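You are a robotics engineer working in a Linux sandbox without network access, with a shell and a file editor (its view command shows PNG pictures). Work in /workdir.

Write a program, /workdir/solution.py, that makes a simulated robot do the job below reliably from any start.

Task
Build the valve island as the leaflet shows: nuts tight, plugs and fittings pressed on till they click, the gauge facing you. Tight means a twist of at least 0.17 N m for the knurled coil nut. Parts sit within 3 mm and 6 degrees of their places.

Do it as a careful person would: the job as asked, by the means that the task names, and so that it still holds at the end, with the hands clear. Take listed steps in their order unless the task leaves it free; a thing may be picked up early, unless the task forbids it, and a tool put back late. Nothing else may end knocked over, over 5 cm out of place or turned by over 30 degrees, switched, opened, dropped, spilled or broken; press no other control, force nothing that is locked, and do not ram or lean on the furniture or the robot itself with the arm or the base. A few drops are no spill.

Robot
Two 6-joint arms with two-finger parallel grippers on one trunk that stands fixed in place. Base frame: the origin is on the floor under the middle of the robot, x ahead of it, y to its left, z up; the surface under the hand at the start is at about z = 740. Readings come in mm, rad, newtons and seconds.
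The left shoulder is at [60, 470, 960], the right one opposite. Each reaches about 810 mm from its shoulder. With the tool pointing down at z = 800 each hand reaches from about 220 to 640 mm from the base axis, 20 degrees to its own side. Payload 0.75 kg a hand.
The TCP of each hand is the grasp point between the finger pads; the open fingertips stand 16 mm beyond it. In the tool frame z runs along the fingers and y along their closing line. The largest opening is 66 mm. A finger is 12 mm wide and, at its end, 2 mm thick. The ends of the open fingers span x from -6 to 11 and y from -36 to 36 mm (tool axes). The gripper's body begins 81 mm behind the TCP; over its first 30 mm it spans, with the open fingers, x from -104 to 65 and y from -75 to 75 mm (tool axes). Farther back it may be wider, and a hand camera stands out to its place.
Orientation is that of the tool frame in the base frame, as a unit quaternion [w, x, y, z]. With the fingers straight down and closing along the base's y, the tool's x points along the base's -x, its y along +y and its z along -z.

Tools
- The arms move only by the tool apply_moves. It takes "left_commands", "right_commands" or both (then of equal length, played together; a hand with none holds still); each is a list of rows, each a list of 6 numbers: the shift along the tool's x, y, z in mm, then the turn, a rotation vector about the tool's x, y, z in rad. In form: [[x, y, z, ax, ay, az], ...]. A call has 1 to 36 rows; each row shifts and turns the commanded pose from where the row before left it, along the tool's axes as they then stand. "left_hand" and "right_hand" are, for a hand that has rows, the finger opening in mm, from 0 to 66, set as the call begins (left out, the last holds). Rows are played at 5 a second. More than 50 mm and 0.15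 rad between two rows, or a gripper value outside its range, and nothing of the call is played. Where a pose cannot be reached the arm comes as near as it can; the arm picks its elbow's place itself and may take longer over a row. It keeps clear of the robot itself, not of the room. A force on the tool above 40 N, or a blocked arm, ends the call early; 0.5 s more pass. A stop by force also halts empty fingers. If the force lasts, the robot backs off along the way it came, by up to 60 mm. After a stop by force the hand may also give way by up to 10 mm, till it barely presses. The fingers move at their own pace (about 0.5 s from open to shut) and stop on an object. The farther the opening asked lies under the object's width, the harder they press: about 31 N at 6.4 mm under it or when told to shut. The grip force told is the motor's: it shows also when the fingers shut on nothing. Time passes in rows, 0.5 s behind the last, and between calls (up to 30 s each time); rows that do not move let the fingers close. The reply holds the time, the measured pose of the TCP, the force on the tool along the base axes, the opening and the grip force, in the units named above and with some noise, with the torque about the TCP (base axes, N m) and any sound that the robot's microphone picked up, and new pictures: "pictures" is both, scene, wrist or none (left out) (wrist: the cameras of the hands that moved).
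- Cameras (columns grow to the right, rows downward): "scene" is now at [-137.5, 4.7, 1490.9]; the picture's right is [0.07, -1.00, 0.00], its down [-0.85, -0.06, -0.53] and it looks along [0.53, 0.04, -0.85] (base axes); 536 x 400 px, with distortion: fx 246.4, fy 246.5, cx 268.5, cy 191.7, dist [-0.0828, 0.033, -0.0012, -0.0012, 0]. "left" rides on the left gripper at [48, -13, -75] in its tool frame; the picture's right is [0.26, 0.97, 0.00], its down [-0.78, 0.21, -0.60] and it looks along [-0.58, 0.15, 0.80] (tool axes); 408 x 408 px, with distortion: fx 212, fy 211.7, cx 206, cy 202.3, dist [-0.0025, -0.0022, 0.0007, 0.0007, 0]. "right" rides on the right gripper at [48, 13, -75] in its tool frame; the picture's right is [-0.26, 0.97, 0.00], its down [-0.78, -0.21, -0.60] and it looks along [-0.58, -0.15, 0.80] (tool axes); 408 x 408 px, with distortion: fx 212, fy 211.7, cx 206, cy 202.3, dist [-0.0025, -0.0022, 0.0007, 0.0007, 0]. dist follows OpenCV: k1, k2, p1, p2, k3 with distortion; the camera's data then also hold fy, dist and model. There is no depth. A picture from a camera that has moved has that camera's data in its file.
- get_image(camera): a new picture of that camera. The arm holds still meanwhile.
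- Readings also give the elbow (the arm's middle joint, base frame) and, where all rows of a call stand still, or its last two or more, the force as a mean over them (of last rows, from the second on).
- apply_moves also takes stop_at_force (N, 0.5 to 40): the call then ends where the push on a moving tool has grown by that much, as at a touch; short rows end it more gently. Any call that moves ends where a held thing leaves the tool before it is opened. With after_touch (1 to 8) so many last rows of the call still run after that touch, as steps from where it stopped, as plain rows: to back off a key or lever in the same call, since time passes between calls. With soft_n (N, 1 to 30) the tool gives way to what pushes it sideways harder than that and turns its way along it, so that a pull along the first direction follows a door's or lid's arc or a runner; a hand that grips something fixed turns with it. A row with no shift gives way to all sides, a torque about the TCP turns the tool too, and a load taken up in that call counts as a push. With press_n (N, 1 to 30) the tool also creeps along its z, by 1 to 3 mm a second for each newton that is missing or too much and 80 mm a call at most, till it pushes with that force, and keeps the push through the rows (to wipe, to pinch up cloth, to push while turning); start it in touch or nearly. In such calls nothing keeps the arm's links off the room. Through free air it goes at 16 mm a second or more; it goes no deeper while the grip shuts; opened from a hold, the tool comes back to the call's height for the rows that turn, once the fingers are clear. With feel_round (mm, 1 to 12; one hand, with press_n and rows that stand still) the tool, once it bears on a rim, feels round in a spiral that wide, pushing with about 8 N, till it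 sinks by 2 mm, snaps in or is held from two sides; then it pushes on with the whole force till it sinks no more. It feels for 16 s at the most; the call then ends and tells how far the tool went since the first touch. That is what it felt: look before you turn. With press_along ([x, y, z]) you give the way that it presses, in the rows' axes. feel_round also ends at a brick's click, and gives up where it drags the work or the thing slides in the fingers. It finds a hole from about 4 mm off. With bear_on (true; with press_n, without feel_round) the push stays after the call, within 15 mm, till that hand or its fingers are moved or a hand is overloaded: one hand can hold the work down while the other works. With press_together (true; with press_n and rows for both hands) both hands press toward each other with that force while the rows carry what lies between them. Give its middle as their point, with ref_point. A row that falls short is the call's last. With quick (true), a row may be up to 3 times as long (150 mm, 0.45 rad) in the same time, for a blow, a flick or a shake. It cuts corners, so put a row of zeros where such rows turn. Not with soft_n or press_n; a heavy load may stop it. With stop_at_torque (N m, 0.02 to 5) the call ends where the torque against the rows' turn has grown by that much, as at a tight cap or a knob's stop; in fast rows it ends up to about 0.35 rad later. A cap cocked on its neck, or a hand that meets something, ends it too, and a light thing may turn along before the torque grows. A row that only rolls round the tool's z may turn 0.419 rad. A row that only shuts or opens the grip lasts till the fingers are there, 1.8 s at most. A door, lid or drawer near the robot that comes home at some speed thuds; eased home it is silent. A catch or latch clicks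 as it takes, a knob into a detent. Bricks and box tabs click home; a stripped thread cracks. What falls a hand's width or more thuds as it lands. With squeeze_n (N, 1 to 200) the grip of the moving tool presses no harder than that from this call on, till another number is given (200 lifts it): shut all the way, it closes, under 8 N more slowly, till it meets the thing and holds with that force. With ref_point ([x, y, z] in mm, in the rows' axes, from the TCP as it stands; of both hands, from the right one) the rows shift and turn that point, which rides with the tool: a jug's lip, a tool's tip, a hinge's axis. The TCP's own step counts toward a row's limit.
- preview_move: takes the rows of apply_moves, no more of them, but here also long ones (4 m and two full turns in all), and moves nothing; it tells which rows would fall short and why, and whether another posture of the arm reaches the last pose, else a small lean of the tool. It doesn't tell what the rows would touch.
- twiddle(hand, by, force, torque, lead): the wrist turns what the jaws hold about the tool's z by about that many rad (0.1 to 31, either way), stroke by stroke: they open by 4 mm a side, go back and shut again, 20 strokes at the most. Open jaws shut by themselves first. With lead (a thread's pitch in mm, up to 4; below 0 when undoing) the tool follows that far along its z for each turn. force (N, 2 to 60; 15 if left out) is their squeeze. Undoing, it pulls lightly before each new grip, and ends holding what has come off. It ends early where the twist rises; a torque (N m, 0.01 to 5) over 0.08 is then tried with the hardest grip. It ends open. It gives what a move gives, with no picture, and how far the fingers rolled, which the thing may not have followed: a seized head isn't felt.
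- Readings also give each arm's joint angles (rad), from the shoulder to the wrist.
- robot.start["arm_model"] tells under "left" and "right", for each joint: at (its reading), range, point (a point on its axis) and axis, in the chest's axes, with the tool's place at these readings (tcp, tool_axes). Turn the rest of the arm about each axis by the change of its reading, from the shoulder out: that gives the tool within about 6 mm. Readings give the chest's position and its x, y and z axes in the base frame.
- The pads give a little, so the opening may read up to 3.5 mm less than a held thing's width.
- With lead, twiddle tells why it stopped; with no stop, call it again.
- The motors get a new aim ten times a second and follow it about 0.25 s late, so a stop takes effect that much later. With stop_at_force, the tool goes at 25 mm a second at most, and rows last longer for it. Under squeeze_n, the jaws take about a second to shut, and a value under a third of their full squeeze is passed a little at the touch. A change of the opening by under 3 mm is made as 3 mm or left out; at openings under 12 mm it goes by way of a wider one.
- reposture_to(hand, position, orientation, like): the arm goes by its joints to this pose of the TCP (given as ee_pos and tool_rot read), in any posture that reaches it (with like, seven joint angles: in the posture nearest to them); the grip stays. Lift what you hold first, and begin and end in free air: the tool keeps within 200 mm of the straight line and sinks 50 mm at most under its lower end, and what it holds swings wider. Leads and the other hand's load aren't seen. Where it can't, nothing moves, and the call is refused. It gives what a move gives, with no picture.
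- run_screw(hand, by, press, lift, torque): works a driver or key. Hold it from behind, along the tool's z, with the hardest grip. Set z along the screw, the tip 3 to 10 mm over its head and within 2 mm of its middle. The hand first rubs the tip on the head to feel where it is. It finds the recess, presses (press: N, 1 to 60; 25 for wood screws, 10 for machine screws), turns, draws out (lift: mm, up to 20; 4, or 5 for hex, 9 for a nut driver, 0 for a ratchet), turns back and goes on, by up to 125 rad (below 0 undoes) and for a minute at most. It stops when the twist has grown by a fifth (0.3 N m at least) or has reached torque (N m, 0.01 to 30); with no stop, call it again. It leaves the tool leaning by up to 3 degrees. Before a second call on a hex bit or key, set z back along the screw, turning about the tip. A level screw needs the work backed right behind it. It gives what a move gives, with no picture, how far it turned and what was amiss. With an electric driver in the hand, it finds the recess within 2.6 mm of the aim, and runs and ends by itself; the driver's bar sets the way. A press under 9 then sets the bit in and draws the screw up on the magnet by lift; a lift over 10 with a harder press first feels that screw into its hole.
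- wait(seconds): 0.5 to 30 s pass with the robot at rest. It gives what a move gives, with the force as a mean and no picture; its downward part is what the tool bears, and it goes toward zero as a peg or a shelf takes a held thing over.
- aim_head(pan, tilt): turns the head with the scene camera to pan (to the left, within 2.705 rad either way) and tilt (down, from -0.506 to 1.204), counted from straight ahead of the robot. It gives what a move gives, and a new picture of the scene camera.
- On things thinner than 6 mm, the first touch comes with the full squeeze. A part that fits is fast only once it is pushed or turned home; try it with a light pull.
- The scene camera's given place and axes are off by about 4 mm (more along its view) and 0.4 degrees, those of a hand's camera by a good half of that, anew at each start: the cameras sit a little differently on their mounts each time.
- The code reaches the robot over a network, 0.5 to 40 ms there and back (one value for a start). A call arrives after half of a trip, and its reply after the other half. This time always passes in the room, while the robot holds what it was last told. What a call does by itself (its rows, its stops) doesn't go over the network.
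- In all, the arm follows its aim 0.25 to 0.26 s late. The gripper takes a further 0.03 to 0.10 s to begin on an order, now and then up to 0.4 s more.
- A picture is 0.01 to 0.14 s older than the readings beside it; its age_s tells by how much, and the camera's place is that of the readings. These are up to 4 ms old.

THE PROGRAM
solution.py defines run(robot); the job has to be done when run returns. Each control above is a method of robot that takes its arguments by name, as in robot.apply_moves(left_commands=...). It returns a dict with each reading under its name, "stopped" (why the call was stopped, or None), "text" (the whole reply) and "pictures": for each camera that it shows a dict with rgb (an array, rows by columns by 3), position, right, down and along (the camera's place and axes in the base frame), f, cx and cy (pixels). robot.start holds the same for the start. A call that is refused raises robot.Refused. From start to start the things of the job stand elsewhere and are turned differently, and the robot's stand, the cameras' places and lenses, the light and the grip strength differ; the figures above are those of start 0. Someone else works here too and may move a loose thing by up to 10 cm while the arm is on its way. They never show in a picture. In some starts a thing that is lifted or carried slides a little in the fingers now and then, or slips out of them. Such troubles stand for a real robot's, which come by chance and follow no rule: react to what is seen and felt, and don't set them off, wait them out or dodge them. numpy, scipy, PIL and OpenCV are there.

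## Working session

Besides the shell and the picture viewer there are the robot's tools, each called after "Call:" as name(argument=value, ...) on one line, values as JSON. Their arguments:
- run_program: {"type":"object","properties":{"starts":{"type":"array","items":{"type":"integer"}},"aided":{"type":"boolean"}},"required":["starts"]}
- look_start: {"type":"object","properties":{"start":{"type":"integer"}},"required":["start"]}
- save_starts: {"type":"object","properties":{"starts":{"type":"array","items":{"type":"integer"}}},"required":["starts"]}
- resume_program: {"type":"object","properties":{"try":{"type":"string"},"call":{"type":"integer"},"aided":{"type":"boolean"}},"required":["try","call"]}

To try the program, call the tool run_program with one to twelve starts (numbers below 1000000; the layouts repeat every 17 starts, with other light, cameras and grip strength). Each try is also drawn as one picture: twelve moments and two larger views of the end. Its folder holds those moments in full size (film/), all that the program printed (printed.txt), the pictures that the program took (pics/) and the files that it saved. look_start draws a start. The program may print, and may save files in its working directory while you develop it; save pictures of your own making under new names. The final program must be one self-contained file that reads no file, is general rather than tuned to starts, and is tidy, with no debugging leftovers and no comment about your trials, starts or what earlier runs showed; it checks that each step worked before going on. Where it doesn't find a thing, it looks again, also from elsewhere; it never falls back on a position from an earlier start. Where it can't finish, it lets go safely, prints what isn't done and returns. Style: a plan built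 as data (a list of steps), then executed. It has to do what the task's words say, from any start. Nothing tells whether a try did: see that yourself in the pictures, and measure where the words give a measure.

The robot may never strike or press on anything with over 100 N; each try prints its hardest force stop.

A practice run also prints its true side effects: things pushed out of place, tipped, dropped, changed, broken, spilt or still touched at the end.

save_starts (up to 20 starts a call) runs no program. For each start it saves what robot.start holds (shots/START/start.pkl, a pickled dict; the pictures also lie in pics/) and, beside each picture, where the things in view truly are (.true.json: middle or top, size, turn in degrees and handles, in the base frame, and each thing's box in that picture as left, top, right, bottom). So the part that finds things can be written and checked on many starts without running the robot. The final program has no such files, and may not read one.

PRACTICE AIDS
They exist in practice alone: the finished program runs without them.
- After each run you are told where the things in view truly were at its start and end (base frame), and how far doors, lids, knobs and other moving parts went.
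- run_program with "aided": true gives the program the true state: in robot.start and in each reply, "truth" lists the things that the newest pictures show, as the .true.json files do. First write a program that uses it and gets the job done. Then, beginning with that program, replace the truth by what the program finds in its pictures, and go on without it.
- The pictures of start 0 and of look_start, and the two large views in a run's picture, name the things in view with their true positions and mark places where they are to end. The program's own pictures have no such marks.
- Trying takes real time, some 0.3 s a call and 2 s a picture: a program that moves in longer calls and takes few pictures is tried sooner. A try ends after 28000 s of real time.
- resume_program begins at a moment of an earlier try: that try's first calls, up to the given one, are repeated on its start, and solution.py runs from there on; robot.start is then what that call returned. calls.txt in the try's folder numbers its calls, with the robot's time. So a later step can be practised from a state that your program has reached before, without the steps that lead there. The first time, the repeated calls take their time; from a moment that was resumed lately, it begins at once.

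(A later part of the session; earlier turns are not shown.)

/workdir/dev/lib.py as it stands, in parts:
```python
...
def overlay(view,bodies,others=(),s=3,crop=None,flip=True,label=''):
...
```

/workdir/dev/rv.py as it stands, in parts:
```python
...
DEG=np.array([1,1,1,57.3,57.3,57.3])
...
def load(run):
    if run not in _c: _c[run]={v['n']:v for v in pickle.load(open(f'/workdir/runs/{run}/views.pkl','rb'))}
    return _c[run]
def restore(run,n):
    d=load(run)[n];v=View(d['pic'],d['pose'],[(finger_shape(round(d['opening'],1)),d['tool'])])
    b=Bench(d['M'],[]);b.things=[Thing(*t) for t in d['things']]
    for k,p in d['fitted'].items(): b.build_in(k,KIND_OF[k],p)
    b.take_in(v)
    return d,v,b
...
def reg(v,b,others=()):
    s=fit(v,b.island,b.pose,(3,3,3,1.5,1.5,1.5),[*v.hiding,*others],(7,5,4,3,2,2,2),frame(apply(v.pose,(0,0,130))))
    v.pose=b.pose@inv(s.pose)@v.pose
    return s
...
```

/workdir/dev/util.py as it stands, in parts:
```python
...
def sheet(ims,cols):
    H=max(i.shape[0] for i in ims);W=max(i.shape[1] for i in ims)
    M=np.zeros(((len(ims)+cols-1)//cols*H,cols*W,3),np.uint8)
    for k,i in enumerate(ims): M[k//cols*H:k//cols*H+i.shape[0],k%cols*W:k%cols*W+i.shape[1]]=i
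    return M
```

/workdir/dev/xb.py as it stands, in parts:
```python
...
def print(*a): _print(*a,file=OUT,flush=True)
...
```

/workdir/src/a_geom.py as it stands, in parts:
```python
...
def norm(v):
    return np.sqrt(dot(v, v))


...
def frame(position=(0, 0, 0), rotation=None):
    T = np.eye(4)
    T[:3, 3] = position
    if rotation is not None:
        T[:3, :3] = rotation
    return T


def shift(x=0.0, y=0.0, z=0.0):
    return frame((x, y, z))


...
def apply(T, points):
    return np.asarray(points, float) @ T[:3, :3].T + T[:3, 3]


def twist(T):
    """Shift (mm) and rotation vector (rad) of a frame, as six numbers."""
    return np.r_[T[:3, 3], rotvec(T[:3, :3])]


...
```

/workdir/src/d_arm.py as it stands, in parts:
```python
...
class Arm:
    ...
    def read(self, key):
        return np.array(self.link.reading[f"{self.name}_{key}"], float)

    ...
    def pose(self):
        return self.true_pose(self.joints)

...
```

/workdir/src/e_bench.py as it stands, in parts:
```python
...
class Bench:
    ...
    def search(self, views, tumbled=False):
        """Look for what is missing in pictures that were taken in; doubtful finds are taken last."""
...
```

```bash
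cd /workdir && grep -E "  S |>>" runs/024_start2/out.txt | cut -c1-150 | sed 's/ the commanded.*//' | tail -62; awk '/===== fit red nut/{f=1} /===== tighten red nut/{f=0} f' runs/023_start2/out.txt | cut -c1-150 | head -50
```

```text
[576 p90 t1174 c2]    S 7.55 0.05 False turned 100 m -0.11 0.04 t 4.8 22.1
[580 p90 t1184 c2]    S 7.2 0.08 False turned 100 m -0.04 0.08 t 4.3 22.3
[584 p90 t1194 c2]    S 6.85 0.12 False turned 100 m -0.1 0.06 t 4.3 22.8
[588 p90 t1204 c2]    S 6.51 0.17 False turned 100 m -0.05 0.08 t 4.4 22.8
[594 p91 t1215 c2]    S 6.3 0.05 False turned 100 m -0.06 0.16 t 4.3 22.6
[598 p91 t1225 c2]    S 5.95 0.08 False turned 100 m -0.14 0.1 t 3.5 22.1
[602 p91 t1234 c2]    S 5.6 0.12 False turned 100 m -0.09 0.09 t 4.3 22.3
[606 p91 t1243 c2]    S 5.26 0.17 False turned 100 m -0.05 0.1 t 3.5 22.8
[612 p92 t1255 c2]    S 4.75 0.05 False turned 100 m -0.02 0.12 t 5.7 22.8
[616 p92 t1267 c2]    S 4.4 0.08 False turned 100 m -0.09 0.12 t 5.9 22.3
[620 p92 t1277 c2]    S 4.05 0.12 False turned 100 m -0.05 0.16 t 4.1 22.1
[624 p92 t1287 c3]    S 3.71 0.17 False turned 100 m -0.06 0.1 t 4.4 22.6
[630 p93 t1298 c3]    S 3.2 0.05 False turned 100 m 0.04 0.05 t 4.0 22.8
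[634 p93 t1307 c3]    S 2.85 0.08 False turned 100 m -0.1 0.07 t 3.5 22.8
[638 p93 t1317 c3]    S 2.51 0.12 False turned 100 m -0.07 0.14 t 4.3 22.6
[642 p93 t1327 c3]    S 2.16 0.17 False turned 100 m -0.05 0.1 t 4.4 22.1
[648 p94 t1338 c3]    S 1.84 0.17 False turned 100 m -0.05 0.06 t 3.9 22.1
[652 p94 t1347 c3]    S 1.49 0.17 False turned 100 m -0.01 0.1 t 3.6 22.6
[656 p94 t1356 c3]    S 1.15 0.17 False turned 99 m -0.13 0.13 t 3.9 22.8
[662 p95 t1367 c4]    S 0.72 0.17 False turned 100 m 0.0 0.1 t 3.6 22.8
[668 p96 t1377 c4]    S 0.32 0.17 False turned 100 m -0.01 0.1 t 3.5 22.3
[674 p97 t1386 c4]   >> apply_moves stopped in row 5 (right hand): the torque grew by the amount asked;
[674 p97 t1386 c4]    S -0.01 0.17 True turned 28 m -0.09 -0.28 t 2.2 22.1
[681 p98 t1394 c5]   >> apply_moves stopped in row 7 (right hand): the torque grew by the amount asked;
[681 p98 t1394 c5]    S -0.03 0.2 True turned 38 m 0.04 -0.3 t 2.3 22.1
[688 p99 t1400 c5]   >> apply_moves stopped in row 2 (right hand): the torque grew by the amount asked;
[688 p99 t1400 c5]    S -0.12 0.24 True turned 3 m -0.09 -0.38 t 0.9 22.3
[695 p100 t1409 c5]    S -0.08 0.28 False turned 100 m 0.05 0.2 t 4.5 22.8
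[701 p101 t1417 c6]   >> apply_moves stopped in row 3 (right hand): the torque grew by the amount asked;
[701 p101 t1417 c6]    S -0.15 0.32 True turned 5 m -0.07 -0.27 t 1.0 22.1
[708 p102 t1424 c6]   >> apply_moves stopped in row 7 (right hand): the torque grew by the amount asked;
[708 p102 t1424 c6]    S -0.03 0.2 True turned 40 m 0.06 -0.2 t 2.7 22.1
[715 p103 t1431 c6]   >> apply_moves stopped in row 3 (right hand): the torque grew by the amount asked;
[715 p103 t1431 c6]    S -0.15 0.24 True turned 4 m -0.09 -0.32 t 0.9 22.3
[722 p104 t1436 c6]   >> apply_moves stopped in row 3 (right hand): the torque grew by the amount asked;
[722 p104 t1436 c6]    S -0.09 0.28 True turned 4 m -0.08 -0.32 t 0.9 22.3
[729 p105 t1442 c7]   >> apply_moves stopped in row 3 (right hand): the torque grew by the amount asked;
[729 p105 t1442 c7]    S -0.17 0.17 True turned 3 m 0.1 -0.34 t 0.9 22.3
[736 p106 t1451 c7]    S -0.17 0.36 False turned 100 m -0.11 0.23 t 4.3 22.8
[742 p107 t1462 c7]    S -0.06 0.4 False turned 100 m 0.08 0.22 t 4.4 22.8
[748 p108 t1469 c8]   >> apply_moves stopped in row 3 (right hand): the torque grew by the amount asked;
[748 p108 t1469 c8]    S -0.1 0.2 True turned 7 m 0.06 -0.22 t 1.1 22.3
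[527 p81 t1099 c38] ===== fit red nut
[527 p81 t1099 c38] STEP fit red nut 1
[527 p81 t1099 c38] take nut right 3.5 [ 398.31 -318.01  739.88] [0.  0.  8.5] True
[530 p82 t1104 c38]   match nut 0.95 (array([ 395.63, -321.26,  739.49]), 120, 0)
[532 p82 t1107 c38]   miss [-1.15 -0.5  -0.5 ] 31.6
[533 p82 t1108 c38]   shut 22.1 32.9
[537 p83 t1115 c38]   hold 0.79 55 [ 0.42  0.03  0.05  0.07 -0.28 -0.03]
[537 p83 t1115 c39]   register False 0.82 845 [ 0.54  0.17 -0.18  0.05  0.08 -0.02]
[539 p84 t1117 c39]   hold 0.76 50 [ 0.57  0.04 -0.33  1.11 -5.23 -0.36]
[539 p84 t1117 c39]   register False 0.82 747 [-0.06  0.03 -0.24  0.06  0.09  0.04]
[539 p84 t1117 c39] put down nut [400.  -30.  740.1] 12.8
[542 p85 t1122 c39]   hold 0.76 55 [-0.39 -0.26  0.75 -0.09 -0.6  -0.  ]
[544 p85 t1124 c39]   landed [-0.81  1.26 -0.92  0.25  0.15  0.25]
[547 p85 t1128 c40] take nut right 2.4 [399.32 -31.33 740.1 ] [0.  0.  8.5] True
[550 p86 t1130 c40]   match nut 0.93 (array([399.37, -30.09, 739.34]), 130, 0)
[552 p86 t1133 c40]   miss [-0.63 -0.24 -0.47] 31.6
[553 p86 t1134 c40]   shut 22.8 33.2
[557 p87 t1140 c40]   hold 0.79 57 [ 0.19  0.03  0.71 -0.22 -0.38  0.1 ]
[557 p87 t1140 c40]   register False 0.86 824 [ 0.77  0.01 -0.23  0.15  0.01 -0.01]
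[559 p88 t1141 c40]   hold 0.79 57 [ 0.26  0.08 -0.42 -0.1   0.01  0.04]
[559 p88 t1141 c41]   register False 0.87 681 [-1.35 -0.16 -2.86 -0.14  0.45  0.17]
[560 p88 t1142 c41]    low [ 1.27 -0.49 13.17] [0.82 0.52] 0 0 [2.6 0.6 2.6] 22.8 []
[561 p88 t1145 c41]    low [ 0.61 -0.75  9.79] [0.31 0.72] 0 0 [-11.6  -8.2   0.9] 22.6 []
[562 p88 t1148 c41]    low [ 0.84 -0.68  9.39] [0.31 0.72] 1 0 [12.6  7.   1.8] 22.6 []
[563 p88 t1150 c41]    low [ 0.72 -0.7   9.04] [0.31 0.72] 2 2 [ 7.3  7.1 -1.6] 22.6 []
[564 p88 t1153 c41]    low [ 0.7  -0.73  8.95] [0.31 0.72] 3 3 [-11.6  -6.8   5.3] 22.6 []
[565 p88 t1155 c41]    low [ 0.5  -0.46  9.03] [0.31 0.72] 4 4 [14.9  7.9  1.4] 22.6 []
[569 p88 t1161 c41] lost nut
[570 p89 t1161 c41]   register False 0.75 794 [ 1.32 -0.36  3.03  0.03 -0.09  0.02]
[570 p89 t1161 c41]   inspect red nut 0.91 73 [-0.89 -0.2   8.44  0.11  0.41 -0.  ]
```

```bash
cd /workdir && cat > tmp/a.py <<'E'
exec(open('/workdir/dev/rv.py').read())
ims=[]
run='023_start2';L=pickle.load(open(f'runs/{run}/log.pkl','rb'))
for n in (87,88,89):
    d,v,b=restore(run,n);o=[(SHAPES[d['load'][0]],d['tool']@d['load'][1])] if d['load'] else []
    r=L[d['call']-1][2];print(n,r['right_joint angles'],r['right_ee_pos'],L[d['call']-2][2]['right_ee_pos'])
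    p0=v.pose.copy()
    for dz in (-4,-2,0,2,4):
        v.pose=p0@shift(z=dz);s=reg(v,b,o);print('  ',dz,round(s.share,2),s.count,twist(inv(p0)@v.pose)*DEG)
    ims.append(overlay(v,[(b.island,b.pose)],v.hiding+o,s=2))
cv2.imwrite('tmp/a.png',sheet(ims,3))
E
python tmp/a.py; for s in 0 1 2 3; do grep register runs/023_start$s/out.txt | tail -n +11 | python -c "
import sys,re,numpy as np
R=[(l.split()[1],np.array(re.search(r'\[([^\[\]]*)\]\s*$',l)[1].split(),float)) for l in sys.stdin]
A=np.array([r[1] for r in R]);print(A.std(0).round(2),[(n,a[:3].tolist()) for n,a in R if np.abs(a[:3]).max()>2])"; done
```

```text
[0.43 0.4  0.34 0.19 0.26 0.18] []
[0.62 0.62 0.97 0.3  0.38 0.23] [('p80', [-1.07, -0.62, -2.5]), ('p81', [1.41, -0.26, 3.37]), ('p89', [0.45, 0.28, -3.69]), ('p115', [-0.02, 2.77, 0.13]), ('p129', [0.21, 0.07, 2.14])]
[0.48 0.43 0.95 0.15 0.21 0.17] [('p88', [-1.35, -0.16, -2.86]), ('p89', [1.32, -0.36, 3.03]), ('p112', [1.21, 0.16, 2.91]), ('p126', [0.28, -0.26, 2.55]), ('p127', [-0.74, 0.18, -2.99])]
[0.35 0.28 0.36 0.15 0.21 0.16] []Traceback (most recent call last):
  File "/workdir/tmp/a.py", line 6, in <module>
    r=L[d['call']-1][2];print(n,r['right_joint angles'],r['right_ee_pos'],L[d['call']-2][2]['right_ee_pos'])
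                                ~^^^^^^^^^^^^^^^^^^^^^^
KeyError: 'right_joint angles'
```

View /workdir/tmp/a.png

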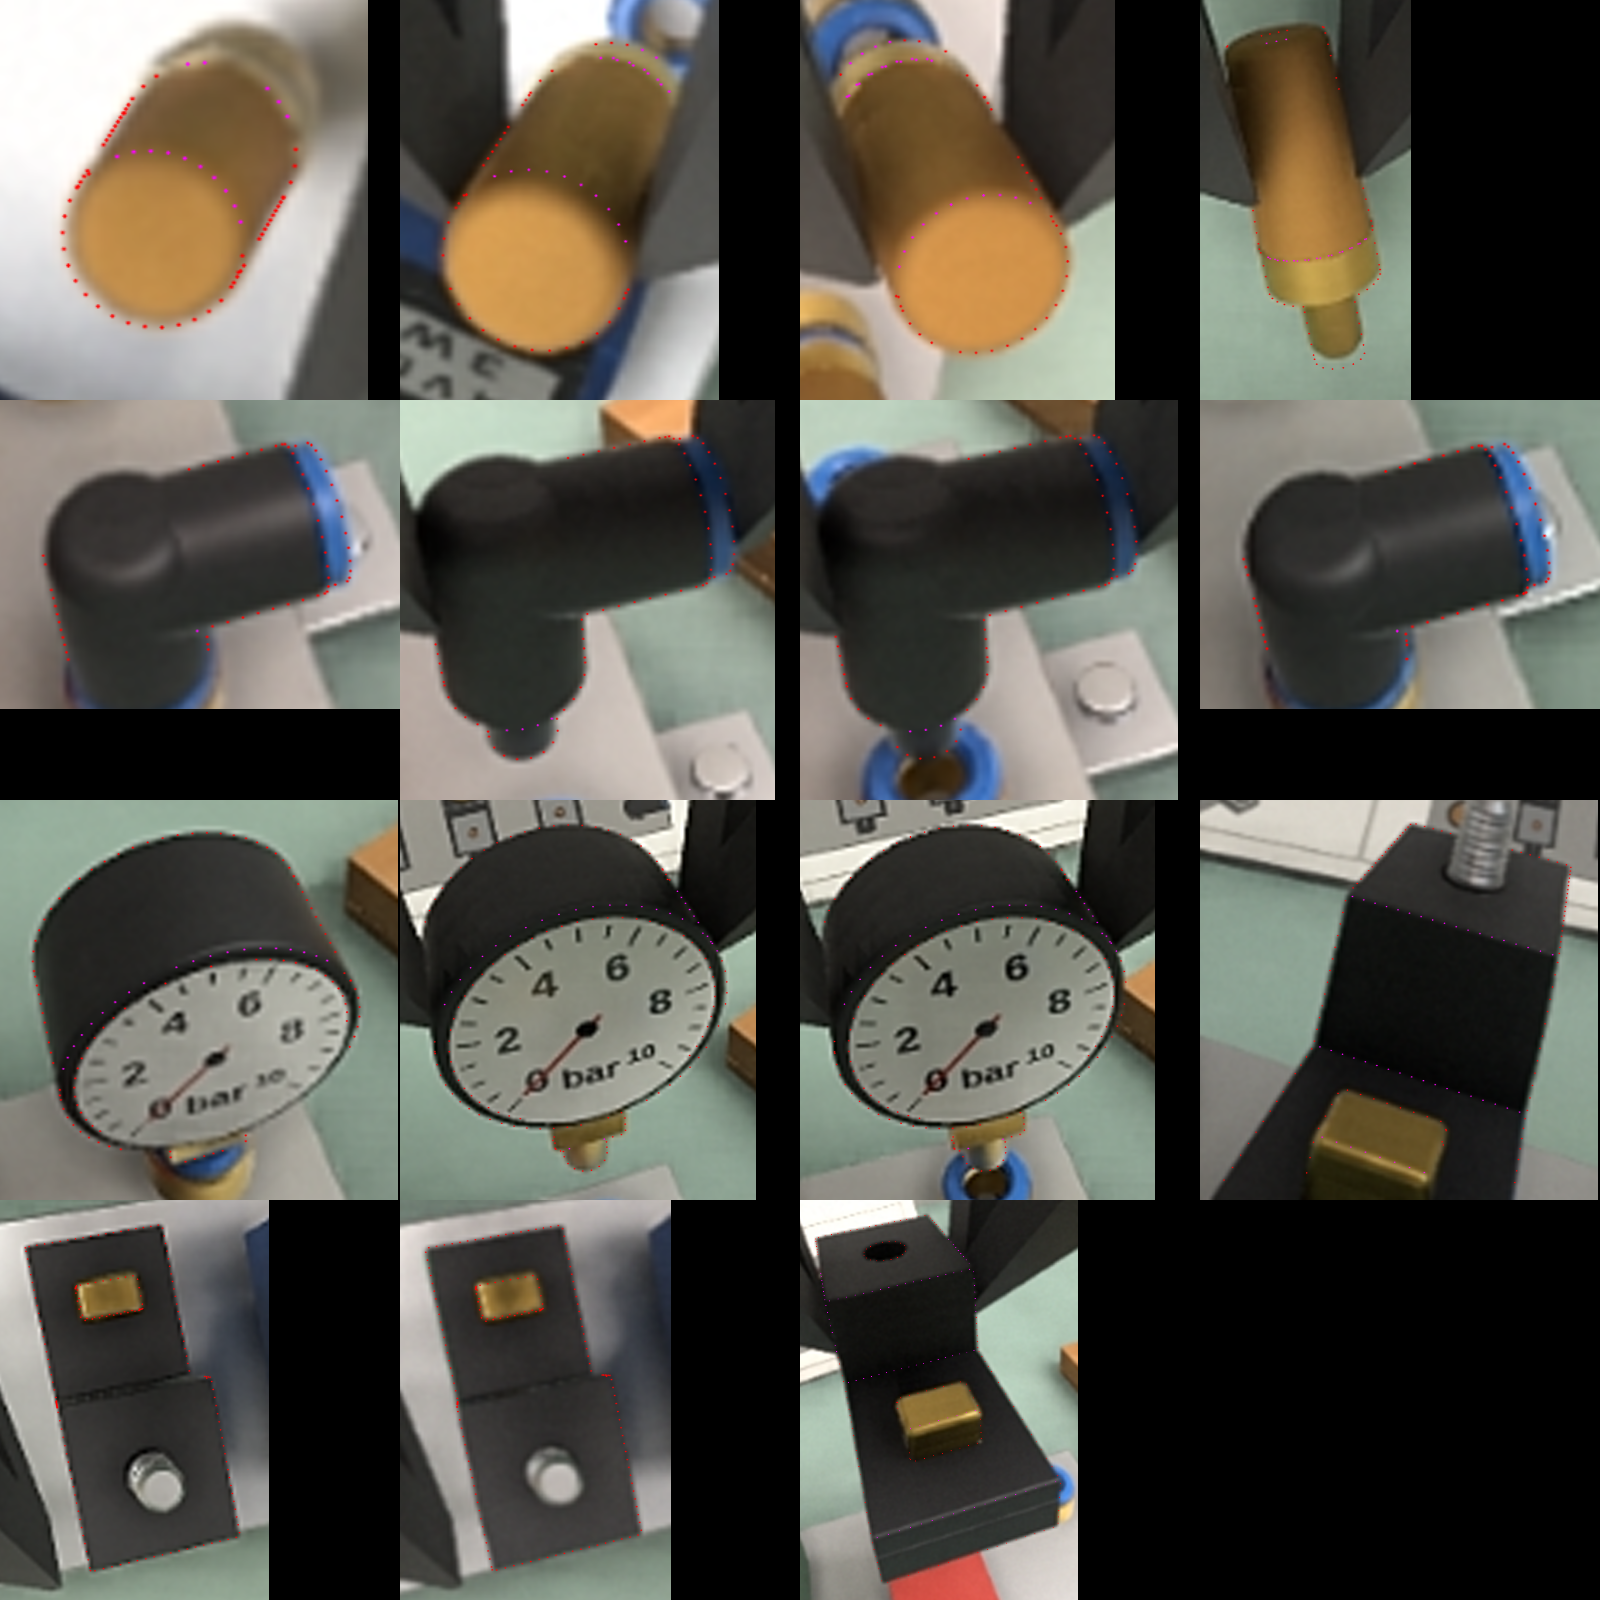

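```bash
cd /workdir && cat > tmp/a.py <<'E'
exec(open('/workdir/dev/rv.py').read())
for run,ns in (('023_start2',(87,88,89,111,112,125,126,127)),('023_start1',(79,80,81,88,89,114,115,129))):
  L=pickle.load(open(f'runs/{run}/log.pkl','rb'))
  for n in ns:
    d,v,b=restore(run,n);o=[(SHAPES[d['load'][0]],d['tool']@d['load'][1])] if d['load'] else []
    k=d['arm']+'_joint angles';R=[l[2] for l in L[:d['call']] if k in l[2]]
    q=np.delete(R[-1][k],2);q0=np.delete(R[-2][k],2)
    p0=v.pose.copy();res=[]
    for dz in (-3,0,3):
        v.pose=p0@shift(z=dz);s=reg(v,b,o);res.append((s.count,(v.pose[:3,3]-p0[:3,3]).round(1).tolist()))
    print(run,n,d['arm'],q,'dq',(q-q0)*1000,res)
E
python tmp/a.py
```

```text
023_start2 87 right [ 0.55  0.89  0.82  0.18  1.06 -0.58] dq [-222.  -37. -277. -237.  -61. 1141.] [(839, [-1.0, 0.2, 0.3]), (834, [-1.0, 0.2, 0.3]), (827, [-1.0, 0.2, 0.3])]
023_start2 88 right [ 0.55  0.91  0.83  0.18  1.04 -0.59] dq [  0.  28.  15.   0. -28.  -8.] [(665, [0.4, 0.3, 2.2]), (656, [0.4, 0.3, 2.2]), (644, [0.4, 0.3, 2.2])]
023_start2 89 right [ 0.66  0.86  0.82 -0.18  1.06  0.33] dq [  2. -35. -71.   9. 108. -21.] [(833, [-1.4, 0.5, -3.1]), (834, [-1.4, 0.5, -3.0]), (835, [-1.3, 0.5, -3.0])]
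023_start2 111 right [ 0.97  1.05  0.8  -0.91  0.91 -1.8 ] dq [  4.  21.  25. -46. -33.  56.] [(594, [1.3, -0.1, 1.8]), (578, [1.3, -0.1, 1.8]), (559, [1.3, -0.0, 1.8])]
023_start2 112 right [ 0.97  1.    0.81 -0.88  0.92 -1.86] dq [  0. -65. -23.  54.  54. -84.] [(581, [-0.9, 0.1, -2.9]), (583, [-0.9, 0.1, -2.9]), (581, [-0.9, 0.1, -2.9])]
023_start2 125 left [ 0.92  1.01  0.78 -0.76  0.98 -1.9 ] dq [  2.  52.  35. -45. -52.  59.] [(575, [-0.0, -0.1, 0.4]), (571, [-0.1, -0.1, 0.4]), (559, [-0.1, -0.1, 0.4])]
023_start2 126 left [ 0.92  1.02  0.79 -0.77  0.97 -1.86] dq [  0. -11. -14.   7.  16.  12.] [(555, [0.6, 0.3, -2.2]), (544, [0.6, 0.3, -2.3]), (523, [0.5, 0.3, -2.3])]
023_start2 127 left [ 0.91  1.03  0.81 -0.77  0.93 -1.85] dq [ -7.  16.  21.   5. -39.   7.] [(653, [0.4, 0.6, 2.8]), (640, [0.4, 0.6, 2.8]), (615, [0.4, 0.6, 2.8])]
023_start1 79 right [ 0.57  0.92  0.78  0.36  0.95 -0.56] dq [ 321.  274. -913. -335. -101. 1646.] [(706, [-0.9, 0.0, 0.3]), (706, [-0.9, 0.1, 0.3]), (701, [-0.8, 0.1, 0.4])]
023_start1 80 right [ 0.57  0.94  0.81  0.36  0.93 -0.56] dq [  1.  22.  25.  -1. -19.  -5.] [(667, [0.5, 0.4, 1.7]), (660, [0.5, 0.4, 1.7]), (647, [0.6, 0.5, 1.7])]
023_start1 81 right [ 0.7   0.89  0.79 -0.16  0.95  0.49] dq [  0. -42. -68.  18. 100. -27.] [(765, [-1.7, 0.4, -3.5]), (765, [-1.6, 0.4, -3.5]), (772, [-1.6, 0.5, -3.4])]
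023_start1 88 right [ 0.44  1.12  0.64  0.89  1.11 -1.37] dq [  0.   4. -16.  -5.  12.   6.] [(421, [-0.6, 0.4, -0.9]), (417, [-0.5, 0.4, -0.9]), (413, [-0.5, 0.4, -0.9])]
023_start1 89 right [ 0.44  1.11  0.64  0.88  1.11 -1.36] dq [  0.   4. -10.  -5.   5.   6.] [(427, [-0.0, -0.7, 2.7]), (406, [-0.0, -0.2, 3.0]), (422, [-0.3, 0.3, 3.4])]Traceback (most recent call last):
  File "/workdir/tmp/a.py", line 5, in <module>
    d,v,b=restore(run,n);o=[(SHAPES[d['load'][0]],d['tool']@d['load'][1])] if d['load'] else []
          ~~~~~~~^^^^^^^
  File "<string>", line 13, in restore
KeyError: 114
```

```bash
cd /workdir && cat > tmp/a.py <<'E'
exec(open('/workdir/dev/rv.py').read())
for run in ('023_start2','023_start1'):
  L=pickle.load(open(f'runs/{run}/log.pkl','rb'));out=[];m={}
  for n,d in load(run).items():
    f=glob.glob(f"runs/{run}/pics/{d['call']:03d}_{d['arm']}.json")
    if not f: print('no',d['call']);continue
    j=json.load(open(f[0]));a=d['arm'];r=[l[2] for l in L[:d['call']] if a+'_ee_pos' in l[2]][-1]
    w,x,y,z=r[a+'_tool_rot'];T=frame(r[a+'_ee_pos'],Rotation.from_quat([x,y,z,w]).as_matrix())
    off=apply(inv(T),j['position']);m.setdefault(a,[]).append((n,off,T,j.get('age_s')))
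  for a,v in m.items():
    med=np.median([o for _,o,*_ in v],0)
    print(run,a,[(n,(T[:3,:3]@(o-med)).round(1).tolist(),age) for n,o,T,age in v if norm(o-med)>.5])
print(j);print(L[d['call']-1][2])
E
python tmp/a.py
```

```text
no 10
no 13
no 16
no 27
no 30
no 33
no 36
no 43
no 50
no 67
no 71
no 76
no 83
no 93
no 100
no 102
no 118
no 127
no 134
no 144
no 151
no 153
no 175
no 184
no 191
no 193
no 207
no 211
no 214
no 221
no 232
no 239
no 241
no 255
no 259
no 263
no 270
no 272
no 284
no 288
no 293
no 300
no 310
no 317
no 319
no 330
no 334
no 337
no 344
no 346
no 354
no 359
no 372
no 384
no 396
no 408
no 420
no 424
no 428
no 432
no 436
no 442
no 449
no 451
no 458
no 461
no 474
no 486
no 498
no 510
no 514
no 518
no 522
no 530
no 537
no 542
no 550
no 557
no 559
no 570
no 586
no 598
no 610
no 622
no 630
no 634
no 641
no 653
no 657
no 664
no 666
no 676
no 680
no 687
no 699
no 703
no 710
no 723
no 727
no 734
no 746
no 753
no 760
no 762
no 772
no 776
no 783
no 785
no 794
no 798
no 805
no 807
no 817
023_start2 left [(5, [-89.2, -122.4, -24.6], 0.116), (6, [89.8, 123.4, 15.7], 0.13)]
023_start2 right [(11, [136.3, 148.9, -48.9], 0.108), (14, [-148.9, -46.2, -77.4], 0.12), (23, [-2.0, -1.9, 37.9], 0.133), (30, [-5.8, -0.5, 37.4], 0.138), (81, [-0.3, -2.1, -5.1], 0.116), (84, [35.8, 2.5, -63.3], 0.125), (90, [-0.9, 41.2, -60.9], 0.112), (95, [-58.6, 67.2, 46.7], 0.114), (99, [64.7, -185.1, -43.9], 0.126), (107, [67.4, -181.6, -48.9], 0.137), (111, [17.6, 2.1, 25.0], 0.133), (115, [9.8, 0.8, 26.6], 0.118)]
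no 10
no 13
no 16
no 27
no 30
no 33
no 39
no 44
no 51
no 53
no 72
no 76
no 79
no 86
no 96
no 103
no 105
no 121
no 130
no 137
no 147
no 156
no 159
no 166
no 176
no 182
no 189
no 194
no 202
no 212
no 219
no 221
no 237
no 241
no 247
no 254
no 256
no 267
no 271
no 274
no 281
no 292
no 299
no 301
no 316
no 320
no 325
no 332
no 349
no 351
no 364
no 368
no 371
no 378
no 380
no 388
no 391
no 404
no 428
no 440
no 452
no 456
no 460
no 468
no 472
no 476
no 480
no 484
no 491
no 493
no 503
no 506
no 531
no 559
no 563
no 567
no 571
no 578
no 580
no 587
no 590
no 603
no 639
no 651
no 657
no 664
no 666
no 677
no 681
no 688
no 690
no 701
no 705
no 712
no 714
no 724
no 730
no 733
no 740
no 742
no 752
no 755
no 763
no 774
no 781
no 783
no 797
no 802
no 809
no 811
no 822
no 826
no 833
no 835
no 847
no 850
no 857
no 859
no 869
023_start1 left [(5, [-94.4, -118.7, -20.8], 0.117), (6, [95.5, 119.2, 11.5], 0.13)]
023_start1 right [(10, [-72.9, 188.2, -109.3], 0.121), (23, [-21.4, -7.6, 30.1], 0.122), (56, [174.4, -112.7, 82.3], 0.134), (67, [-143.9, -13.9, -72.2], 0.12), (73, [4.3, -15.4, -23.2], 0.132), (83, [-7.1, 44.2, -38.0], 0.125), (85, [-33.5, 15.5, 36.2], 0.126), (86, [-64.2, 65.5, 49.4], 0.133), (96, [15.3, 22.4, -48.9], 0.126), (97, [-148.2, -252.2, -53.7], 0.119), (99, [-48.4, 64.2, 46.4], 0.106), (100, [5.5, -18.5, 8.3], 0.125)]
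{'position': [571.8, -194.6, 918.2], 'right': [-0.9272, 0.3184, 0.1975], 'down': [0.2869, 0.2642, 0.9208], 'along': [0.241, 0.9104, -0.3363], 'f': 212.0, 'cx': 206.0, 'cy': 202.3, 'fy': 211.7, 'dist': [-0.0025, -0.0022, 0.0007, 0.0007, 0], 'model': 'radial', 'age_s': 0.125}
{'stopped': None, 'text': 'taken', 'taken': ''}
```

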